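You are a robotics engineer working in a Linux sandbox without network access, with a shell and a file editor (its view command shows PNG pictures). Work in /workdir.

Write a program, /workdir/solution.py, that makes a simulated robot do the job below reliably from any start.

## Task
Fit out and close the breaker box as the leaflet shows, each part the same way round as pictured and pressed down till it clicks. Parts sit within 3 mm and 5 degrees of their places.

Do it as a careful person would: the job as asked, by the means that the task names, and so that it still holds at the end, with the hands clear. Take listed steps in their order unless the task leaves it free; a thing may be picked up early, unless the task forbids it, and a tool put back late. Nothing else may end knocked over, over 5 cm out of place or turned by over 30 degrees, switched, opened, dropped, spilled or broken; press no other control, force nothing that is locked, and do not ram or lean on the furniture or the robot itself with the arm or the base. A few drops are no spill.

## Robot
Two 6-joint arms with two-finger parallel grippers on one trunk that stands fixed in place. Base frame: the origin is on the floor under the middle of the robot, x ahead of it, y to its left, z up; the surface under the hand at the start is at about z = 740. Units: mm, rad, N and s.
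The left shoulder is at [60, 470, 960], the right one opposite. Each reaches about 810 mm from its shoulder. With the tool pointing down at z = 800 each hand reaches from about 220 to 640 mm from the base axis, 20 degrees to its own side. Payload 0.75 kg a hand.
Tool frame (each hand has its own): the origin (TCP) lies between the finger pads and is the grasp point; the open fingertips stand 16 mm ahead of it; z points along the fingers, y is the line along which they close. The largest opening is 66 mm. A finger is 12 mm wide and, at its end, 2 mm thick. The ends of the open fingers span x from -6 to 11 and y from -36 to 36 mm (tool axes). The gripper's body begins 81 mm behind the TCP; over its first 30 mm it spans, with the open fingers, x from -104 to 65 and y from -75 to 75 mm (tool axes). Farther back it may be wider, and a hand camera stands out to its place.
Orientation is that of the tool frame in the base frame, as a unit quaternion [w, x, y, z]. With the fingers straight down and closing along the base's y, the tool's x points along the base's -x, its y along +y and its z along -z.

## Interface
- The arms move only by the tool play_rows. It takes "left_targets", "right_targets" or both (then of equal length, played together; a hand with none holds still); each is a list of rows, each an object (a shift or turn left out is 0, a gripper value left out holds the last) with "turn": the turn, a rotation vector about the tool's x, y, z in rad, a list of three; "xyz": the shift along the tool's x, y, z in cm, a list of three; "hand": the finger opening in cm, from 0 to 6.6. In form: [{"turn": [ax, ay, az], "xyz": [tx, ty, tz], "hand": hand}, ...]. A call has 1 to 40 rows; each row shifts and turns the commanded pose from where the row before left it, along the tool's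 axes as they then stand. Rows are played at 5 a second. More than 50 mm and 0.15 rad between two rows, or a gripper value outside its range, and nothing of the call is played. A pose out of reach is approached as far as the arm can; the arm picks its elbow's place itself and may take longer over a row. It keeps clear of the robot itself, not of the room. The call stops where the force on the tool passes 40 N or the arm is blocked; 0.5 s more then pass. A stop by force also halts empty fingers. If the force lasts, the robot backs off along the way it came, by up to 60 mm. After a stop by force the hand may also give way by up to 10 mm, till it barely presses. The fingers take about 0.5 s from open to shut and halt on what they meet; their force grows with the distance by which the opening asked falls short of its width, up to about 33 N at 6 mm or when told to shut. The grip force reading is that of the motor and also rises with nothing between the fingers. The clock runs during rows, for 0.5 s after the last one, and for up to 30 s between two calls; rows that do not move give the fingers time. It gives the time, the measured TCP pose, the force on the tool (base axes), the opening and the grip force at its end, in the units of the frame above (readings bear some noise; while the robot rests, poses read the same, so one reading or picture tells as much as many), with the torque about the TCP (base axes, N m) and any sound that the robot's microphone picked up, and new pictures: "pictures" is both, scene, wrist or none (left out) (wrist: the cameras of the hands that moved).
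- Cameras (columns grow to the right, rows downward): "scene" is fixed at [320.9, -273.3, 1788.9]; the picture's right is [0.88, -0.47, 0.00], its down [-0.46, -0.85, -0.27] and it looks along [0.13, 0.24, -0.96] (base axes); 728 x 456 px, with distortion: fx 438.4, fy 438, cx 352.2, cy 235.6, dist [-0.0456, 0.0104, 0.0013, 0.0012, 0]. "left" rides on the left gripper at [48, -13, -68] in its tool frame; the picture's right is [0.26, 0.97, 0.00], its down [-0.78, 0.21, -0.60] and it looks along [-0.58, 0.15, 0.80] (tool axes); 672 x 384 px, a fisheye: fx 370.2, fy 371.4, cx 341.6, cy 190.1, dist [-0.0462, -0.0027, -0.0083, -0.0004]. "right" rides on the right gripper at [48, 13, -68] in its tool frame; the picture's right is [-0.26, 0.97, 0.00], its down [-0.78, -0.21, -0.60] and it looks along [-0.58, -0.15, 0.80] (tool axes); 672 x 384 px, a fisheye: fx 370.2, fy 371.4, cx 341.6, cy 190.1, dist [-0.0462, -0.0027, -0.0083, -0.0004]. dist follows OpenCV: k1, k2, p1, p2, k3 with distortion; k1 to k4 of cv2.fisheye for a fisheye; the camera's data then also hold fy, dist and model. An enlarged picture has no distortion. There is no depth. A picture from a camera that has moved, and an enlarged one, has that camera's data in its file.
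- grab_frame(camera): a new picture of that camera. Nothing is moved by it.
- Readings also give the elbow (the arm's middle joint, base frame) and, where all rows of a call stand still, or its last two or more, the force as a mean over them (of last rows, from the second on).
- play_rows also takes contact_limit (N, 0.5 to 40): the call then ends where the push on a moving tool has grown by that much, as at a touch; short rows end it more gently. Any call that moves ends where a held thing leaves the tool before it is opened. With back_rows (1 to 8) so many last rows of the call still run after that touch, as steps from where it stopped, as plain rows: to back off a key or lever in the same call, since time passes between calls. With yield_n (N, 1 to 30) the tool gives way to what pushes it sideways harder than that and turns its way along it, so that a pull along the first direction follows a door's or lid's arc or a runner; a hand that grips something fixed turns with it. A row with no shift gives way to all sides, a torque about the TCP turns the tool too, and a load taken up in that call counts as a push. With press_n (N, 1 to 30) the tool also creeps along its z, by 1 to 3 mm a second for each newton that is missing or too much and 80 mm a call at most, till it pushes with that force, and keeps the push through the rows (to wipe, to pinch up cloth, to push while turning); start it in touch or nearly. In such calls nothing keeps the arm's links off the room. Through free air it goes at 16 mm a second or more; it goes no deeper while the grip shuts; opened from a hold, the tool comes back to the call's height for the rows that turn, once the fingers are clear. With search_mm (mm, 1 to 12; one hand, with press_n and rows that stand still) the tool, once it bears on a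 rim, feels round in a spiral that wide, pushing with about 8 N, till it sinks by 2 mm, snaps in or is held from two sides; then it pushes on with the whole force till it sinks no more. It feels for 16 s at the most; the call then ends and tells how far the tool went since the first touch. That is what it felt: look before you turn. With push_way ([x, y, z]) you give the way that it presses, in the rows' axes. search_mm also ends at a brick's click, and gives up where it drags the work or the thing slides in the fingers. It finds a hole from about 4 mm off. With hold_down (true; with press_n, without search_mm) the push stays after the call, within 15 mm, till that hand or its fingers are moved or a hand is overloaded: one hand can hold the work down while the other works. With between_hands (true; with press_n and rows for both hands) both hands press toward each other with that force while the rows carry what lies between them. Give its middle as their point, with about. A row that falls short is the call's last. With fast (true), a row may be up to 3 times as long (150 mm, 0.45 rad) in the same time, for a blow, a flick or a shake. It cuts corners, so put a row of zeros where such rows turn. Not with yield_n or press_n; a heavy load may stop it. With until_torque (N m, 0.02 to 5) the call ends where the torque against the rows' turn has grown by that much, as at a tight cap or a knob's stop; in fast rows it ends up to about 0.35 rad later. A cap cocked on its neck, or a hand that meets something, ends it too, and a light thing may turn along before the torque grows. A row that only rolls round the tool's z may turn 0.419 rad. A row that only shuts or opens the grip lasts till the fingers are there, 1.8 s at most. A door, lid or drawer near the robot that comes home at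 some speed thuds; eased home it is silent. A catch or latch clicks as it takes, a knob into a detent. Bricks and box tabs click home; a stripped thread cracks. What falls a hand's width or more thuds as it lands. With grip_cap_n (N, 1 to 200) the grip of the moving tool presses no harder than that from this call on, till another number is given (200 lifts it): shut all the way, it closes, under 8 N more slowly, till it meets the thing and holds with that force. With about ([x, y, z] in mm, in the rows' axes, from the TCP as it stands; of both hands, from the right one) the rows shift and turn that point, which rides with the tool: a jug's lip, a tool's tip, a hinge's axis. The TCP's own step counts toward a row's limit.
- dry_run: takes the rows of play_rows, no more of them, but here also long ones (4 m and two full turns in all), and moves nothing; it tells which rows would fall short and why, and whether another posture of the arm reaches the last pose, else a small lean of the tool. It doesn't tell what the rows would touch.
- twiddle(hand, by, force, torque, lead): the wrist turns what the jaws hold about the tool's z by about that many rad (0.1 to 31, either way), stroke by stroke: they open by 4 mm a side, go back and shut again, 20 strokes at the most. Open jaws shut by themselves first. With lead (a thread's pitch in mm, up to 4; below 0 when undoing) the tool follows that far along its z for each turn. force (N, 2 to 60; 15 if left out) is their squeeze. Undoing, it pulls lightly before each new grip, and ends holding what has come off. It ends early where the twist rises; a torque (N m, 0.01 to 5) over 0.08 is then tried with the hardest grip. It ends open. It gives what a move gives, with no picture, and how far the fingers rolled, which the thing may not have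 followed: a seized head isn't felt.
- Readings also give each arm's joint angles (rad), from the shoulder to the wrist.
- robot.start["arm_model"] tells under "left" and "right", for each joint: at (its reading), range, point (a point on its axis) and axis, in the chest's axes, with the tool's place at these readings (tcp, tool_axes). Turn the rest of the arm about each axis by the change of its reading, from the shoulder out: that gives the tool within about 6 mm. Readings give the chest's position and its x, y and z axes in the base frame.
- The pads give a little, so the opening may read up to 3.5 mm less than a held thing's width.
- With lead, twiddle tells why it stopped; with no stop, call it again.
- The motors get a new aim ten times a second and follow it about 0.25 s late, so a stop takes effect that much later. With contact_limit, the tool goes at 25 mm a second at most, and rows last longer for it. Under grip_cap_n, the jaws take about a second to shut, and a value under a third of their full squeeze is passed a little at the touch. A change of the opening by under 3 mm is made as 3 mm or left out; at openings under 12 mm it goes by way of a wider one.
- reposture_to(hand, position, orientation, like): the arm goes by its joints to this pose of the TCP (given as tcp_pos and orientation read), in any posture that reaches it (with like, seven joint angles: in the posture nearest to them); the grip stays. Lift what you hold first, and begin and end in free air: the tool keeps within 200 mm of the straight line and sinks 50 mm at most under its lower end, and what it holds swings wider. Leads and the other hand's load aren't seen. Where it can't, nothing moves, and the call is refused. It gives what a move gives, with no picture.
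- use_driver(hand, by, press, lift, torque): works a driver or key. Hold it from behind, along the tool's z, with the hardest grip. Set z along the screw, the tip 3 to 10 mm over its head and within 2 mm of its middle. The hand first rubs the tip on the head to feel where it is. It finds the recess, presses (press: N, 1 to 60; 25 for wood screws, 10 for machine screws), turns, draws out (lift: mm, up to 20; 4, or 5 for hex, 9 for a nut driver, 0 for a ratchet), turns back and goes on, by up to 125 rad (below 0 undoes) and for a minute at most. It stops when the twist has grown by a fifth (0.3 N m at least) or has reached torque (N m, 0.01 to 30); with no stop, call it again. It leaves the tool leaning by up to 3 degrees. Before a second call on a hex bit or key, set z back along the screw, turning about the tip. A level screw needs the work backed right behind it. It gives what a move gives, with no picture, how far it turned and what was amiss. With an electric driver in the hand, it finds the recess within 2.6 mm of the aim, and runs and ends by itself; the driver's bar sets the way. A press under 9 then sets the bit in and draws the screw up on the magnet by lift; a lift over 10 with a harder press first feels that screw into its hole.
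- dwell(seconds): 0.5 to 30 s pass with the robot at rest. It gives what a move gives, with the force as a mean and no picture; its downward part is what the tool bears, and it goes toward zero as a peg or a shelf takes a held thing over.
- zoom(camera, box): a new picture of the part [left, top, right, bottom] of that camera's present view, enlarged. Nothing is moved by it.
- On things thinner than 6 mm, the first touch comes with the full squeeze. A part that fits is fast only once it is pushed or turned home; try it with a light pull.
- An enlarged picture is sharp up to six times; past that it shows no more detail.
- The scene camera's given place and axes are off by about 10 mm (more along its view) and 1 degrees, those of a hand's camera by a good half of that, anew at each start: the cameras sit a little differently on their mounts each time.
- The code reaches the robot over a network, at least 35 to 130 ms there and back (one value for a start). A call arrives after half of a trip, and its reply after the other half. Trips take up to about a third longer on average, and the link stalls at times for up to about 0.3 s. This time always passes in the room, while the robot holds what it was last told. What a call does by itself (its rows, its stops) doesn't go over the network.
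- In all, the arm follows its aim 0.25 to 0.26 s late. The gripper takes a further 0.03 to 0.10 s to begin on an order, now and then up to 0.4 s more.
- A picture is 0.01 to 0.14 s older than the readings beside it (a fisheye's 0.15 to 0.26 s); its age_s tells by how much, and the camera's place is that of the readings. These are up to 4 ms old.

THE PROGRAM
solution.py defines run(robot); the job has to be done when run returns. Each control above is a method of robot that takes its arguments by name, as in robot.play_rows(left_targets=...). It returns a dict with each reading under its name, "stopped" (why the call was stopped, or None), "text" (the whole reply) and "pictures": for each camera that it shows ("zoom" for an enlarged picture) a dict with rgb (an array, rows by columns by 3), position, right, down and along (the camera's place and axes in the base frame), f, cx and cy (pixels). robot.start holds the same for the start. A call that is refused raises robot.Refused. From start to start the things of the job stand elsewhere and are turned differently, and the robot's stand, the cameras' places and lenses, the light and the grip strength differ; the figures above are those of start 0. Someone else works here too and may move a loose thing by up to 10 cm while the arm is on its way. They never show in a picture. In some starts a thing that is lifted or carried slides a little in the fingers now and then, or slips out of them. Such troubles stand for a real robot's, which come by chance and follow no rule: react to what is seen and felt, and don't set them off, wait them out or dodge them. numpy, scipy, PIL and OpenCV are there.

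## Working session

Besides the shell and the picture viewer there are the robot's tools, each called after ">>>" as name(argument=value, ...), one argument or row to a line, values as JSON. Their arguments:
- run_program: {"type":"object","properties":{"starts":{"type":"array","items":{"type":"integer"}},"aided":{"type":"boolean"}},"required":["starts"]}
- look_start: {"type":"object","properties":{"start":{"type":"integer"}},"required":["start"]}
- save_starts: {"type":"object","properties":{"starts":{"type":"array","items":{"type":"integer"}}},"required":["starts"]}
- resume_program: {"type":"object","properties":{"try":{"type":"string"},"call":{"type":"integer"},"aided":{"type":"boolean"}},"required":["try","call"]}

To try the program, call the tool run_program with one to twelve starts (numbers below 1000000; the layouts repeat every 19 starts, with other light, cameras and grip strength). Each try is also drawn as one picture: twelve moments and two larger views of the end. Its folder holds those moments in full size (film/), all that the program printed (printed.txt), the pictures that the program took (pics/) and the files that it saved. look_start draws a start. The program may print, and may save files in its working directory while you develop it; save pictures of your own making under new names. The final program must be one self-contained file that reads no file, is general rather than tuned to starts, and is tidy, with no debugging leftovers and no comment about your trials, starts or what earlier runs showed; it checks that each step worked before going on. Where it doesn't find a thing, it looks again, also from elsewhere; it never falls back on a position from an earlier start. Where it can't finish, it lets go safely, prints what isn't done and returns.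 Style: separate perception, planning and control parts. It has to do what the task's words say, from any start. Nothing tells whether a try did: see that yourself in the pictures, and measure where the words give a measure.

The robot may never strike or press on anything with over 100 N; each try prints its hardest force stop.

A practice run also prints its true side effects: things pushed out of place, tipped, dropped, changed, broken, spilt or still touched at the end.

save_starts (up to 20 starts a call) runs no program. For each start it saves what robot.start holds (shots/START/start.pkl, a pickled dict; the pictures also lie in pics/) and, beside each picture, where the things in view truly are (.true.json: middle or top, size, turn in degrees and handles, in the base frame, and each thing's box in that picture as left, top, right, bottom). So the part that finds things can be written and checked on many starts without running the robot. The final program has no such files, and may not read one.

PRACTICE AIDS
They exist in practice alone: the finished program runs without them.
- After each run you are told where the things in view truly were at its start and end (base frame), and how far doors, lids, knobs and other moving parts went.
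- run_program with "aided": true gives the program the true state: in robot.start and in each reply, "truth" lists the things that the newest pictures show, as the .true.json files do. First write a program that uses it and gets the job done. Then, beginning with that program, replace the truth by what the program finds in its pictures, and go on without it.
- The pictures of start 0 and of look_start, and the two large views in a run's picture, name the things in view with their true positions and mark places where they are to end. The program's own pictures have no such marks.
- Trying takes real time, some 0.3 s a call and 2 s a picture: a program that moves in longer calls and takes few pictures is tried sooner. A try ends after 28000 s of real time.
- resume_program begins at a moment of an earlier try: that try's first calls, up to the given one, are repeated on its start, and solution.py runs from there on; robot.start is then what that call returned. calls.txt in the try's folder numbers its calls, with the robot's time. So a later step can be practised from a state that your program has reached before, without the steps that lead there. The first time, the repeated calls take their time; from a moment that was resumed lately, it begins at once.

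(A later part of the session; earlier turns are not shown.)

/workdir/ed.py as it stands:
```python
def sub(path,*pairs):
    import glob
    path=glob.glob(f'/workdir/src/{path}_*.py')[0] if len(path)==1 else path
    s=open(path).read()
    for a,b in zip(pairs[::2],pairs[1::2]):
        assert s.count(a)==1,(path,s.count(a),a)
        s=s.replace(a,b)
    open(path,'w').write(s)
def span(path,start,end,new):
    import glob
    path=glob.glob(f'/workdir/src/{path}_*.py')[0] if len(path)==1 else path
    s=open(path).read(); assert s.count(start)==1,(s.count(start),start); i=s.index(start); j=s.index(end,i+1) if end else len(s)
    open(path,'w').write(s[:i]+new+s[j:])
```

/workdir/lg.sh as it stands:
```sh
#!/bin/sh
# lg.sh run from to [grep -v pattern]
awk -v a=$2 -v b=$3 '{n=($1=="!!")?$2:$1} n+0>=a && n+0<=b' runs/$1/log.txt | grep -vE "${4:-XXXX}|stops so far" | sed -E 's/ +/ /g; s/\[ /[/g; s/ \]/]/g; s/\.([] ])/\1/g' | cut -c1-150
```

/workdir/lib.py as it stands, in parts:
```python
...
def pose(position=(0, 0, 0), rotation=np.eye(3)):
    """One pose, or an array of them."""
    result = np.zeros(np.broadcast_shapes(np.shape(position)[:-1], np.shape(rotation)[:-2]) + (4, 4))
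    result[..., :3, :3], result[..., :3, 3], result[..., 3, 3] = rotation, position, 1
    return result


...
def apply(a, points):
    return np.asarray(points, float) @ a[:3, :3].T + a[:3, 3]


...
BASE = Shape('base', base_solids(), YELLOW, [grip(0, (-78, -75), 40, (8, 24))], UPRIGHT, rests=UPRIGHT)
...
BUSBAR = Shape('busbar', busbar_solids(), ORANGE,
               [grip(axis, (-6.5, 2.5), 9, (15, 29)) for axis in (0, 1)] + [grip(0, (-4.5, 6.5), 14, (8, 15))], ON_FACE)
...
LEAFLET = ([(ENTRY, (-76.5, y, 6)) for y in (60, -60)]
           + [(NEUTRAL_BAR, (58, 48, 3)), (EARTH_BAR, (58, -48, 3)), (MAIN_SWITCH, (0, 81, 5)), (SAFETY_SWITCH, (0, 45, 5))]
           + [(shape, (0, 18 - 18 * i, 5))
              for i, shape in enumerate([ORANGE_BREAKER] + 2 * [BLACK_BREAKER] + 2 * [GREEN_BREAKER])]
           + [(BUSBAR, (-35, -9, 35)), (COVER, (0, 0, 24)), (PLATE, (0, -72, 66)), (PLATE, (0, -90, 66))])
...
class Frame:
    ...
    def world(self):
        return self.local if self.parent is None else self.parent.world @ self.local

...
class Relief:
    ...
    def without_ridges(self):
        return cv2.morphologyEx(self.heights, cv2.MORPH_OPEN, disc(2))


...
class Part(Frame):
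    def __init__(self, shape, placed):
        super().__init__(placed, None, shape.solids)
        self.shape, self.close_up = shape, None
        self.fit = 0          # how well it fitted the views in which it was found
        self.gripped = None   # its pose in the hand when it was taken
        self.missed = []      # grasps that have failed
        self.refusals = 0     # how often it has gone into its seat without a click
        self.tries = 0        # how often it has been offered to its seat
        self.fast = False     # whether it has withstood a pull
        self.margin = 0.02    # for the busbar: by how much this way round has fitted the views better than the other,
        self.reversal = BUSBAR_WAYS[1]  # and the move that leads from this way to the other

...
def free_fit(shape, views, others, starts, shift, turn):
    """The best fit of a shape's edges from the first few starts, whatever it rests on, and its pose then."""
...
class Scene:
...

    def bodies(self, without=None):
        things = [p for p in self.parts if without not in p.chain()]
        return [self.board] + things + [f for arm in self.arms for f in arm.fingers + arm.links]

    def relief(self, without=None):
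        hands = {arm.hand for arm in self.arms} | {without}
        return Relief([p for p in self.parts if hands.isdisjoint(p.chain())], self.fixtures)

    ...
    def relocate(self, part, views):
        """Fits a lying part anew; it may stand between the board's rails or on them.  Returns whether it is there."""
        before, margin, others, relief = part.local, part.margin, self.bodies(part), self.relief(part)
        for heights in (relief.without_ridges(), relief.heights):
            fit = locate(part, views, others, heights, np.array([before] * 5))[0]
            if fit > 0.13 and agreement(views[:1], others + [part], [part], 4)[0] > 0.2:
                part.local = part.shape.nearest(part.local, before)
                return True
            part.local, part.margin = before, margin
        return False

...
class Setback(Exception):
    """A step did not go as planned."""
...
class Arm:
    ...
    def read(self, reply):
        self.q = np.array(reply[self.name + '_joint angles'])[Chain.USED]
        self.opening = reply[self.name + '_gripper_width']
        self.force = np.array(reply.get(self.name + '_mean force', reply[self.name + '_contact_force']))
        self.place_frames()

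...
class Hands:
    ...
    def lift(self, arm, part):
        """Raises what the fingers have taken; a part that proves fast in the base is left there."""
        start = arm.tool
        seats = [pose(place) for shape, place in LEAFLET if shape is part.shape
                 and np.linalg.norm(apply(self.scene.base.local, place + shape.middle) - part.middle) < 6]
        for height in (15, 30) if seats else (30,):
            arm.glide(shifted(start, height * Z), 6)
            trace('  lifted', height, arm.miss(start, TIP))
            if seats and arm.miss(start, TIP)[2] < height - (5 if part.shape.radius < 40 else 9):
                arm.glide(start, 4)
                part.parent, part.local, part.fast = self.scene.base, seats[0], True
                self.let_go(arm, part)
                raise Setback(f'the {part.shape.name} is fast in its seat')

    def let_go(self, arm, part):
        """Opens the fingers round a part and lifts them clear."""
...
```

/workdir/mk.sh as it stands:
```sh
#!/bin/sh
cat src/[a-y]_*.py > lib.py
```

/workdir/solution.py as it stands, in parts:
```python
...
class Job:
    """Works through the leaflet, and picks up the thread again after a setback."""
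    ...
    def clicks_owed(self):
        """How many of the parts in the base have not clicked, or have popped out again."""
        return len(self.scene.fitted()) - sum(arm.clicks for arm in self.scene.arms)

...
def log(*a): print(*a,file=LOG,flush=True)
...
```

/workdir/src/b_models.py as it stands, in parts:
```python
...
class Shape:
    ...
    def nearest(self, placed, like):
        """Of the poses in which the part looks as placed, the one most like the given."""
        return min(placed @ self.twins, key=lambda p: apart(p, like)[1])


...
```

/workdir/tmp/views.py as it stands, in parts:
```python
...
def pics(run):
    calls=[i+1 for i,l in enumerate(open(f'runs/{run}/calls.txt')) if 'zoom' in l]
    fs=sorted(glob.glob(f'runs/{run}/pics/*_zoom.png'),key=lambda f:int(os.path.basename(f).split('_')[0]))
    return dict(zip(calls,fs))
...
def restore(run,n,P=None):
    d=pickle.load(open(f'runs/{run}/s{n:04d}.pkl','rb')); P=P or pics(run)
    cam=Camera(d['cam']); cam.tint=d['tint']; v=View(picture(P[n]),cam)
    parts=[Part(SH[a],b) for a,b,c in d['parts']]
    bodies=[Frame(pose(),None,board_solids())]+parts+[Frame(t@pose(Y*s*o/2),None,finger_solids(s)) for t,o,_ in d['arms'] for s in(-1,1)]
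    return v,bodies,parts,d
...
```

```bash
cd /workdir && ./lg.sh 066_start289 629 697 "travel|lead|fit |held|stray" | head -120; sed -n '638,660p;690,698p' runs/066_start289/calls.txt | cut -c1-200; grep -n "PRESS_SPOTS" -A8 src/b_models.py
```

```text
629 lined up [0.5 0 -1.1]
630 lower 8.32 [1.2 -0.3 10.1] [-1 0.4 2.8]
631 lower 5.74 [0.2 -1.1 7.4] [-2.7 4.7 1.4]
632 lower 3.16 [0.5 -1 7.5] [1.6 -1 3.5]
633 lower 0.58 [0.2 -0.4 2.6] [-1 2.6 3.2]
634 lower -2.00 [0.9 -1.2 2.4] [-1.3 2.1 5.9]
635 wiggle 0 [0.6 0.7 1.3] [11.4 -15 -1.8] 16.60
636 press 10.00 [0.6 0.1 1.4] [-1.7 5 10] 16.60
637 press 14.00 [0.6 0.1 1] [5 -6.3 14] 16.60
638 press 18.00 [0.6 0.1 1] [5.3 -4.6 17.6] 16.60
 !! 639 ['heard: snap'] None
639 press 22.00 [0.4 -0.1 0.1] [0.5 1.9 17.3] 16.60
 !! 641 ['heard: pop'] None
647 glance left 0.45 844 [0 -0.2 0] base [54.1 1.4 0.5] [0.2 0.5 0]
649 lower 9.64 [-0.4 0.4 9.9] [-7.7 8.8 1.9]
650 lower 6.87 [0.1 -0.2 7.3] [-6.9 7.2 2.5]
651 lower 4.10 [1.1 -1.2 5.3] [-3.7 3.9 3.1]
652 lower 1.32 [-0.1 0 0.6] [-1.8 3 2.2]
653 lower -1.45 [-1 0.6 -3.3] [-8.6 9.9 2.3]
653 lower -4.23 [-1 0.6 -3.3] [-8.6 9.9 2.3]
 !! 654 ['heard: snap'] None
654 lower -7.00 [0.8 -1 -2.8] [-12.9 11.7 7.9]
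 !! 655 ['heard: pop'] None
661 glance left 0.50 1159 [-0.1 -0.1 -0] base [54 1.4 0.6] [0.2 0.5 -0.1]
665 lower 9.26 [0.1 -0.6 8.8] [-12.2 11.2 -0.6]
666 lower 6.55 [-0.4 -0.2 7.4] [-7.3 6.9 1.3]
667 lower 3.84 [-0 -0.5 5.3] [-2.3 2.7 2.2]
668 lower 1.13 [0.4 -0.9 2.7] [-3.6 3.6 3.2]
669 lower -1.58 [0.3 0.4 -1.6] [-10.5 9.6 2.9]
670 lower -4.29 [0.6 -0.2 -1.8] [-13.3 11.6 6.4]
671 lower -7.00 [1.1 -0.8 -2.2] [-12.7 11.4 7.6]
672 press 10.00 [0.6 -1.2 -1.9] [-4.6 4.1 12.1] 0.00
673 press 13.83 [0.5 -0.7 -2] [-1.4 1.1 14.9] 0.00
674 press 17.67 [0.6 -0.8 -2.7] [-2.2 0.8 16.1] 0.00
675 press 21.50 [1 -1.1 -2.7] [9.8 -9.3 32.3] 0.00
676 press 25.33 [0.8 -1 -2.2] [4.7 -4.6 25.7] 0.00
677 press 29.17 [0.6 -0.7 -2.1] [5 -5.1 23.8] 0.00
678 press 33.00 [0.8 -0.5 -2.1] [10.3 -8.1 26.9] 0.00
685 glance left 0.46 831 [0.5 -0.1 -0.1] base [54.1 1.5 0.6] [0.2 0.6 0]
687 lower 9.32 [0 0.3 8.1] [-7.6 8 1]
688 lower 6.60 [-0.9 1.3 4.1] [-7.1 7.7 2]
688 lower 3.88 [-0.9 1.3 4.1] [-7.1 7.7 2]
689 lower 1.16 [-0.2 0.5 0.4] [-4.4 3.1 1.5]
690 lower -1.56 [0.8 -0.5 0.1] [2.6 -2.9 3.6]
691 lower -4.28 [0.3 -0.3 -3.3] [-2.5 2.6 3.6]
692 lower -7.00 [0.6 -0.6 -3.2] [-3 3.7 8.2]
693 press 10.00 [0.3 -0.3 -3.3] [-1.1 -0.5 12.7] 0.00
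 !! 694 ['heard: snap'] None
694 press 13.83 [0 -0 -3.3] [1.1 -0.7 15.7] 0.00
 !! 695 ['heard: pop'] None
638 807.6 s play_rows
639 808.5 s play_rows
640 809.3 s play_rows
641 811.7 s play_rows
642 812.7 s play_rows
643 814.1 s play_rows
644 817.9 s play_rows
645 818.6 s reposture_to
646 819.4 s play_rows
647 819.4 s zoom
648 820.3 s play_rows
649 821.2 s play_rows
650 821.9 s play_rows
651 822.7 s play_rows
652 823.4 s play_rows
653 824.2 s play_rows
654 824.9 s play_rows
655 825.7 s play_rows
656 826.6 s play_rows
657 827.9 s play_rows
658 829.8 s play_rows
659 830.5 s reposture_to
660 831.3 s play_rows
690 856.2 s play_rows
691 857.0 s play_rows
692 857.7 s play_rows
693 858.7 s play_rows
694 859.6 s play_rows
695 860.4 s play_rows
696 861.4 s play_rows
697 862.8 s play_rows
698 864.7 s play_rows
306:PRESS_SPOTS = {ENTRY: [(0, 0, 18)], NEUTRAL_BAR: [(0, 0, 30)], EARTH_BAR: [(0, 0, 30)], BUSBAR: [(-2, 0, 29)],
307-               COVER: [(-36, 0, 45), (36, 0, 45), (-36, 70, 45), (-36, -70, 45)], PLATE: [(0, 0, 12), (8, 0, 12)]}
308-MODULE_LEAD_IN, MODULE_SPOTS = (0, -5, 10), [(10, 0, 64)]
309-FIRST_PUSHES = {COVER: 10, PLATE: 26}
310-
311-# Where a part is aimed, try by try.  One in the row clicks only right against its neighbour.
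312-BIASES = np.array([(0, 0, 0), (-0.5, 0, 0), (0.5, 0, 0), (-1, 0, 0)])
313-ROW_BIASES = np.array([(0, 0.5, 0), (0, 2, 0), (-0.5, 0, 0), (0.5, 3.5, 0)])
314-PLATE_BIASES = np.array([(0, 0.4, 0), (-0.5, 0.8, 0), (0.5, 0, 0), (-1, 0.4, 0)])
```

```bash
cd /workdir; for r in runs/0[3-6]*_start*; do if [ -f $r/log.txt ]; then awk -v r=$r '/=====/{w=$0; sub(/.*mem=[0-9]+ /,"",w)} /heard:.*pop/{n[w]++} END{for(k in n) printf "%s %s:%d\n", r,k,n[k]}' $r/log.txt; fi; done | awk '{$1="";print}' | sort | uniq -c | sort -rn | head -30; ls -d runs/0[3-6]*_start*/log.txt | wc -l
```

```text
     36  black breaker:1
     35  orange breaker:1
     31  green breaker:1
     17  busbar:1
      5  safety switch:1
      3  black breaker:2
      2  orange breaker:2
      2  busbar:2
      1  safety switch:2
      1  ready:1
      1  orange breaker:3
      1  green breaker:2
      1  busbar:3
      1  blanking plate:1
136
```

```bash
cd /workdir && cat tmp/views.py; ls runs/066_start289 | head -20; ls runs/066_start289 | wc -l; grep -n "def trace" -A45 dev.py | head -90; ls tmp/hook*
```

```text
from lib import *
import pickle,json,glob,os,re
from PIL import Image
np.set_printoptions(precision=2,suppress=True,linewidth=170)
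def pics(run):
    calls=[i+1 for i,l in enumerate(open(f'runs/{run}/calls.txt')) if 'zoom' in l]
    fs=sorted(glob.glob(f'runs/{run}/pics/*_zoom.png'),key=lambda f:int(os.path.basename(f).split('_')[0]))
    return dict(zip(calls,fs))
def picture(f):
    j=json.load(open(f[:-3]+'json')); j['rgb']=np.array(Image.open(f).convert('RGB')); return j
SH={s.name:s for s in LARGEST_FIRST}
def restore(run,n,P=None):
    d=pickle.load(open(f'runs/{run}/s{n:04d}.pkl','rb')); P=P or pics(run)
    cam=Camera(d['cam']); cam.tint=d['tint']; v=View(picture(P[n]),cam)
    parts=[Part(SH[a],b) for a,b,c in d['parts']]
    bodies=[Frame(pose(),None,board_solids())]+parts+[Frame(t@pose(Y*s*o/2),None,finger_solids(s)) for t,o,_ in d['arms'] for s in(-1,1)]
    return v,bodies,parts,d
import lib,sys,time
class U(pickle.Unpickler):
    def find_class(s,m,n):
        if n=='Spy' or 'Refused' in n: return type('Spy',(Exception,) if n!='Spy' else (),{})
        if n=='shape_named': return SH.get
        if m.startswith('<') or m in('solution','__main__'): return getattr(lib,n)
        return super().find_class(m,n)
def job(run,n): return U(open(f'runs/{run}/job{n}.pkl','rb')).load()
calls.txt
film
film.png
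job1053.pkl
job132.pkl
job229.pkl
job327.pkl
job362.pkl
job483.pkl
job520.pkl
job599.pkl
job67.pkl
joints.txt
log.txt
pics
printed.txt
s0019.pkl
s0039.pkl
s0069.pkl
s0077.pkl
241
46:def trace(*a):
47-    if not str(a[0]).startswith('lead'): log(DEV['robot'].n,*map(fmt,a))
48-RESUME=None
49-JL=open('joints.txt','w'); real_send=Arm.send
50-def send(s,aims,opening=None,still=0):
51-    q0,a0=s.q,s.aim
52-    try: real_send(s,aims,opening,still)
53-    finally: print(s.robot.n,s.side,sys._getframe(2).f_code.co_name,len(aims),still,int(s.load is not None),*['%.4f'%v for v in np.r_[q0,a0,s.aim,s.q,s.force]],file=JL,flush=True)
54-Arm.send=send
55-real_run=run; real_init=Job.__init__
56-def init(s,robot): DEV['job']=s; real_init(s,robot)
57-Job.__init__=init
58-def run(robot):
59-    picklable()
60-    try:
61-        if RESUME:
62-            job=DEV['job']=pickle.load(open('/workdir/runs/'+RESUME,'rb')); R=DEV['robot']=job.robot; R.r=robot; R.last=R.start=robot.start; R.Refused=robot.Refused
63-            job.work(); job.tidy_up()
64-        else:
65-            R=DEV['robot']=Spy(robot); real_run(R)
66-    except Exception: log(traceback.format_exc()); print('CRASH')
67-    log('END',TIMES)
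tmp/hook.py
tmp/hook191.py
tmp/hook277.py
tmp/hook_bus.py
tmp/hooktopple.py
```

```bash
cd /workdir && cat mkdev.sh; python3 - <<'E'
from ed import *
sub('f','''    def bodies(self, without=None):
''','''    def seats(self, part):
        """The seats in which a loose part lies: one or none."""
        return [pose(place) for shape, place in LEAFLET if shape is part.shape
                and np.linalg.norm(apply(self.base.local, place + shape.middle) - part.middle) < 6]

    def bodies(self, without=None):
''','''        for heights in (relief.without_ridges(), relief.heights):
''','''        if self.seats(part):  # There it may reach into things, which no relief allows for.
            edges, placed = free_fit(part.shape, views, others, before[None], 1, 2)
            if edges > 0.25:
                part.local = placed
                return True
        for heights in (relief.without_ridges(), relief.heights):
''')
sub('i','''        start = arm.tool
        seats = [pose(place) for shape, place in LEAFLET if shape is part.shape
                 and np.linalg.norm(apply(self.scene.base.local, place + shape.middle) - part.middle) < 6]
''','''        start, clicks, seats = arm.tool, arm.clicks, self.scene.seats(part)
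''','''                raise Setback(f'the {part.shape.name} is fast in its seat')
''','''                raise Setback(f'the {part.shape.name} is fast in its seat')
        part.fast = bool(seats) and arm.clicks < clicks
''')
sub('e','''# whether it has withstood a pull''','''# whether a pull has shown that it had clicked''')
E
./mk.sh; python3 - <<'E'
exec(open('tmp/views.py').read())
run='066_start289'; P=pics(run)
for n in (773,780,811):
    try: v,bodies,parts,d=restore(run,n,P)
    except Exception as e: print(n,e); continue
    base=[p for p in parts if p.shape is BASE][0]
    others=[b for b in bodies if not (isinstance(b,Part) and b.shape is BUSBAR)]
    before=base.world@pose((-35,-9,35))
    e,pl=free_fit(BUSBAR,[v],others,before[None],1,2); print(n,e,(pl-before)[:3,3],v.camera.world[2,3])
E
```

```text
#!/bin/sh
./mk.sh; (echo "import os; os.environ['OPENBLAS_NUM_THREADS']='1'"; cat lib.py dev.py; echo "cv2.setNumThreads(1)"; [ -n "$1" ] && echo "RESUME='$1'") > solution.py; python3 -m pyflakes solution.py 2>/dev/null | head; python3 -c "import ast;ast.parse(open('solution.py').read())"
773 0.0 [0. 0. 0.] 1222.485599003434
780 0.3404964240849276 [-0.1  -0.54 -0.18] 161.148854512541
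811 0.34163994409942045 [ 0.06 -0.69 -0.23] 162.24781192866863
```

```bash
cd /workdir && python3 - <<'E'
from ed import *
sub('f','''    def seats(self, part):
        """The seats in which a loose part lies: one or none."""
''','''    def seats(self, part, within):
        """The seats of its kind that a loose part lies in or near."""
''','''- part.middle) < 6]''','''- part.middle) < within]''',
'''        if self.seats(part):  # There it may reach into things, which no relief allows for.
            edges, placed = free_fit(part.shape, views, others, before[None], 1, 2)
''','''        for seat in self.seats(part, 14):  # There it may reach into things, which no relief allows for.
            edges, placed = free_fit(part.shape, views, others, [part.shape.nearest(self.base.local @ seat, before)], 1, 2)
''')
sub('i','self.scene.seats(part)','self.scene.seats(part, 6)')
E
grep -n "def nearest" -A6 src/b_models.py; ./mkdev.sh 066_start289/job599.pkl; tail -2 solution.py; sed -n 597,601p runs/066_start289/calls.txt
```

```text
254:    def nearest(self, placed, like):
255-        """Of the poses in which the part looks as placed, the one most like the given."""
256-        return min(placed @ self.twins, key=lambda p: apart(p, like)[1])
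257-
258-
259-def grip(axis, x, y, z):
260-    return axis, extents(x, y, z)
cv2.setNumThreads(1)
RESUME='066_start289/job599.pkl'
597 763.2 s play_rows
598 764.8 s play_rows
599 765.8 s play_rows
600 765.8 s zoom
601 766.0 s zoom
```

```bash
cd /workdir && cat >> solution.py <<'E'
real_secure=Job.secure
def secure(s,part):
    if part.shape is BUSBAR and not DEV.get('faked'):
        DEV['faked']=1
        if not s.clicks_owed(): s.scene.arms[0].clicks-=1; log('HOOK fake pop')
    real_secure(s,part)
Job.secure=secure
E
```

```text
(no output)
```

>>> resume_program(
  try="066_start289",
  call=599,
  aided=true,
)

```text
start 289: the program ran to its end; ended at 1353 s after 597 calls; force stops 0; side effects: none; picture: runs/067_start289/film.png
truly, at the start (base frame, mm): neutral bar middle [380.0, -135.0, 763.0], turned -90.0 degrees; earth bar middle [380.0, -230.0, 763.0], turned -90.0 degrees; cable entry middle [318.0, -115.0, 757.0], turned -90.0 degrees; cable entry middle [318.0, -180.0, 757.0], turned -90.0 degrees; red-lever main switch middle [589.0, 411.0, 766.0], turned -14.0 degrees; blue-lever safety switch middle [580.0, 299.0, 766.0], turned 47.0 degrees; orange-lever breaker middle [375.0, 350.0, 783.0], turned -90.0 degrees; black-lever breaker middle [375.0, 450.0, 783.0], turned -90.0 degrees; black-lever breaker middle [375.0, 300.0, 783.0], turned -90.0 degrees; green-lever breaker middle [375.0, 400.0, 783.0], turned -90.0 degrees; green-lever breaker middle [375.0, 250.0, 783.0], turned -90.0 degrees; comb busbar middle [328.0, 70.0, 763.0], turned -90.0 degrees; front cover middle [567.0, -268.0, 776.0], turned -95.0 degrees; blanking plate middle [318.0, -255.0, 754.0], turned -90.0 degrees; blanking plate middle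 [289.0, -330.0, 754.0], turned -15.0 degrees; breaker box board middle [440.0, 70.0, 748.0], turned -90.0 degrees
truly, at the end (base frame, mm): neutral bar middle [379.0, -134.0, 763.0], turned -90.0 degrees; earth bar middle [379.0, -229.0, 763.0], turned -90.0 degrees; cable entry middle [317.0, -114.0, 757.0], turned -90.0 degrees; cable entry middle [317.0, -179.0, 757.0], turned -90.0 degrees; red-lever main switch middle [493.0, 153.0, 790.0], turned -90.0 degrees; blue-lever safety switch middle [493.0, 117.0, 790.0], turned -90.0 degrees; orange-lever breaker middle [493.0, 90.0, 790.0], turned -90.0 degrees; black-lever breaker middle [493.0, 54.0, 790.0], turned -90.0 degrees; black-lever breaker middle [493.0, 72.0, 790.0], turned -90.0 degrees; green-lever breaker middle [493.0, 36.0, 790.0], turned -90.0 degrees; green-lever breaker middle [493.0, 18.0, 790.0], turned -90.0 degrees; comb busbar middle [457.0, 63.0, 799.0], turned -90.0 degrees; front cover middle [567.0, -268.0, 776.0], turned -95.0 degrees; blanking plate middle [317.0, -254.0, 754.0], turned -90.0 degrees; blanking plate middle [288.0, -329.0, 754.0], turned -15.0 degrees; brown carton left bottom flap middle [333.0, -825.0, 748.0], turned to 0.0 degrees (shut 90.0, open 0.0)
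truly, parts that move: brown carton left bottom flap turns from 90 (shut) to 0 (open) degrees: 0 at the start, 0 to 0 on the way, 0 at the end
Setback: the busbar does not click
Setback: the busbar does not click
Setback: the busbar does not click
```

```bash
cd /workdir; ./lg.sh 067_start289 599 1300 "glance|travel|lower|lead|fit |held|stray|way round|carrying|base\?|board\?|survey| press (10|13|17|21|25|29).*0.00$" | head -130
```

```text
599 ===== t=766 real=665 cpu=3 mem=169 busbar
606 lying <busbar [-112 0 15] t2/0 err [0.2 0.3 0.4] dy-0> v606 left 18.00 -0.11
611 at grasp [-0.4 -0.9 0.5] [-1.1 1.3 4.7]
612 gripped 18.00 16.60 [-0.1 -1.6 1]
613 lifted 30 [0.2 -0.6 30.3]
615 shift in hand [0.1 -0.1 -0.4 0.7 0.2 0]
615 put True [19.4 -8.2 35.6] [-0 0 1]
622 lined up [-0.1 -0.2 -0.5]
627 wiggle 0 [-0.6 -0.1 3.1] [13.7 -17.2 -4.1] 16.60
628 press 10.00 [-0.5 0.4 1.6] [-2.8 4.4 8.7] 16.60
629 press 14.00 [-0.5 0.1 1.1] [5.3 -5.9 14.9] 16.60
 !! 630 ['heard: snap'] None
630 press 18.00 [-0.3 -0.4 0.6] [5.4 -6.9 16.6] 16.60
 !! 632 ['heard: pop'] None
 !! 646 ['heard: snap'] None
 !! 647 ['heard: pop'] None
668 press 33.00 [1.3 0.2 -3.5] [6.9 -5.2 28.7] 0.00
 !! 682 ['heard: snap'] None
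 !! 683 ['heard: pop'] None
705 press 33.00 [0.1 0.3 -3] [-1.3 1.1 26.5] 0.00
727 press 33.00 [-0.1 0.1 -2.8] [7.9 -7.1 29.8] 0.00
747 press 33.00 [-0.3 0.6 -1.1] [10.7 -10.6 25.8] 0.00
749 SETBACK the busbar does not click 
772 lying <busbar [18 -8 51] t1/0 err [0.4 0.2 -0.8] dy1> v772 left 18.00 -0.15
776 at grasp [-0.1 0.7 0.1] [-4.1 5 2.9]
777 gripped 18.00 16.60 [-0.6 0.4 -0]
778 lifted 15 [-0.1 -0.4 15.9]
779 lifted 30 [0.2 -0.4 30.2]
781 shift in hand [0.7 -0.1 -0.2 0 1.4 -0.3]
781 put True [19.2 -7.6 36.1] [-0 0 1]
785 lined up [-0.2 -0.7 2.3]
792 press 10.00 [0.3 -0.3 -0.1] [5.3 -7.1 14.4] 16.60
 !! 793 ['heard: snap'] None
793 press 14.00 [-0.3 0 -0.8] [-3.7 5.2 14.8] 16.60
 !! 795 ['heard: pop'] None
 !! 811 ['heard: snap'] None
 !! 812 ['heard: pop'] None
832 press 33.00 [-0.4 0.5 -2.7] [9.5 -9.2 28.9] 0.00
 !! 849 ['heard: snap'] None
 !! 851 ['heard: pop'] None
869 press 33.00 [0.1 0.1 -3.1] [4.8 -4 30.3] 0.00
889 press 33.00 [-0.1 0.1 -2.3] [9.5 -6.9 30.6] 0.00
912 press 33.00 [0.7 -0.2 -0.1] [-3.3 1.2 27.1] 0.00
914 SETBACK the busbar does not click 
937 lying <busbar [18 -8 51] t0/0 err [0.5 -0.6 -0.3] dy0> v937 left 18.00 -0.15
941 at grasp [-0.2 0.5 -1] [-6.4 7.1 2.6]
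942 gripped 18.00 16.60 [-0 0.5 -1]
943 lifted 15 [-0.1 -0.9 15.4]
944 lifted 30 [-0.3 -0.5 30.3]
946 shift in hand [0 -0 -0.4 -0.1 2.4 -0.3]
946 put True [19.1 -7.4 36.2] [-0 0 1]
954 lined up [0.2 -0 -1.1]
960 press 10.00 [-1.2 0.1 0.1] [1.7 -3.5 14.1] 16.60
 !! 961 ['heard: snap'] None
961 press 14.00 [-1.4 0.9 -1.3] [-4.6 5.7 16.6] 16.60
 !! 962 ['heard: pop'] None
 !! 980 ['heard: snap'] None
 !! 981 ['heard: pop'] None
1002 press 33.00 [-0.2 -0 -3.3] [11.9 -11.4 27] 0.00
 !! 1015 ['heard: snap'] None
 !! 1016 ['heard: pop'] None
1036 press 33.00 [1.3 0.4 -2.5] [16.8 -15.4 33.1] 0.00
1056 press 33.00 [-0.5 0.2 -3.1] [-0.4 -0.1 27.4] 0.00
1076 press 33.00 [0.7 0.3 -2] [12.3 -12.6 26.6] 0.00
1078 SETBACK the busbar does not click 
1108 lying <busbar [19 -8 51] t1/0 err [0.7 -1.2 -0.3] dy0> v1108 left 18.00 -0.15
1112 at grasp [0.6 -1 1] [-0.5 -0.7 3.4]
1113 gripped 18.00 16.60 [1.1 -0.5 -0.2]
1114 lifted 15 [0 -1.1 14.1]
1115 lifted 30 [0.4 -1.5 30]
1117 shift in hand [1 -0.1 0.3 0.4 1.8 -0.5]
1117 put True [19.1 -7.2 36.3] [-0 0 1]
1124 lined up [0.7 0.4 0.9]
1130 press 10.00 [0.3 -0.6 0.5] [5.6 -6 10.5] 16.60
1131 press 14.00 [0.2 -0.5 0.4] [-1 1.6 15] 16.60
 !! 1132 ['heard: snap'] None
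1132 press 18.00 [0.4 0.4 -0.8] [-0.8 1.2 16.9] 16.60
 !! 1134 ['heard: pop'] None
 !! 1147 ['heard: snap'] None
 !! 1149 ['heard: pop'] None
1172 press 33.00 [-0 0.4 -2.6] [0.5 -0.5 26.3] 0.00
 !! 1190 ['heard: snap'] None
1192 ===== t=1340 real=1276 cpu=24 mem=191 nest
```

```bash
cd /workdir && cp -r src bak/src067 && python3 mkfinal.py && cp solution.py bak/final067.py && python3 -c "import solution" && wc -l solution.py && grep -nE "trace|DEV|open\(|pickle|truth" solution.py | grep -v traced | head
```

```text
used once: ['CC_STAT_AREA', 'run', 'BORDER_REPLICATE', 'MORPH_CLOSE', '__len__', '__dict__', 'INTER_LINEAR'] long lines: 0 lines 2868
2868 solution.py
1545:    if np.trace(doubt[:3, :3]) + 150 ** 2 * np.trace(doubt[3:, 3:]) > 5 ** 2:
```

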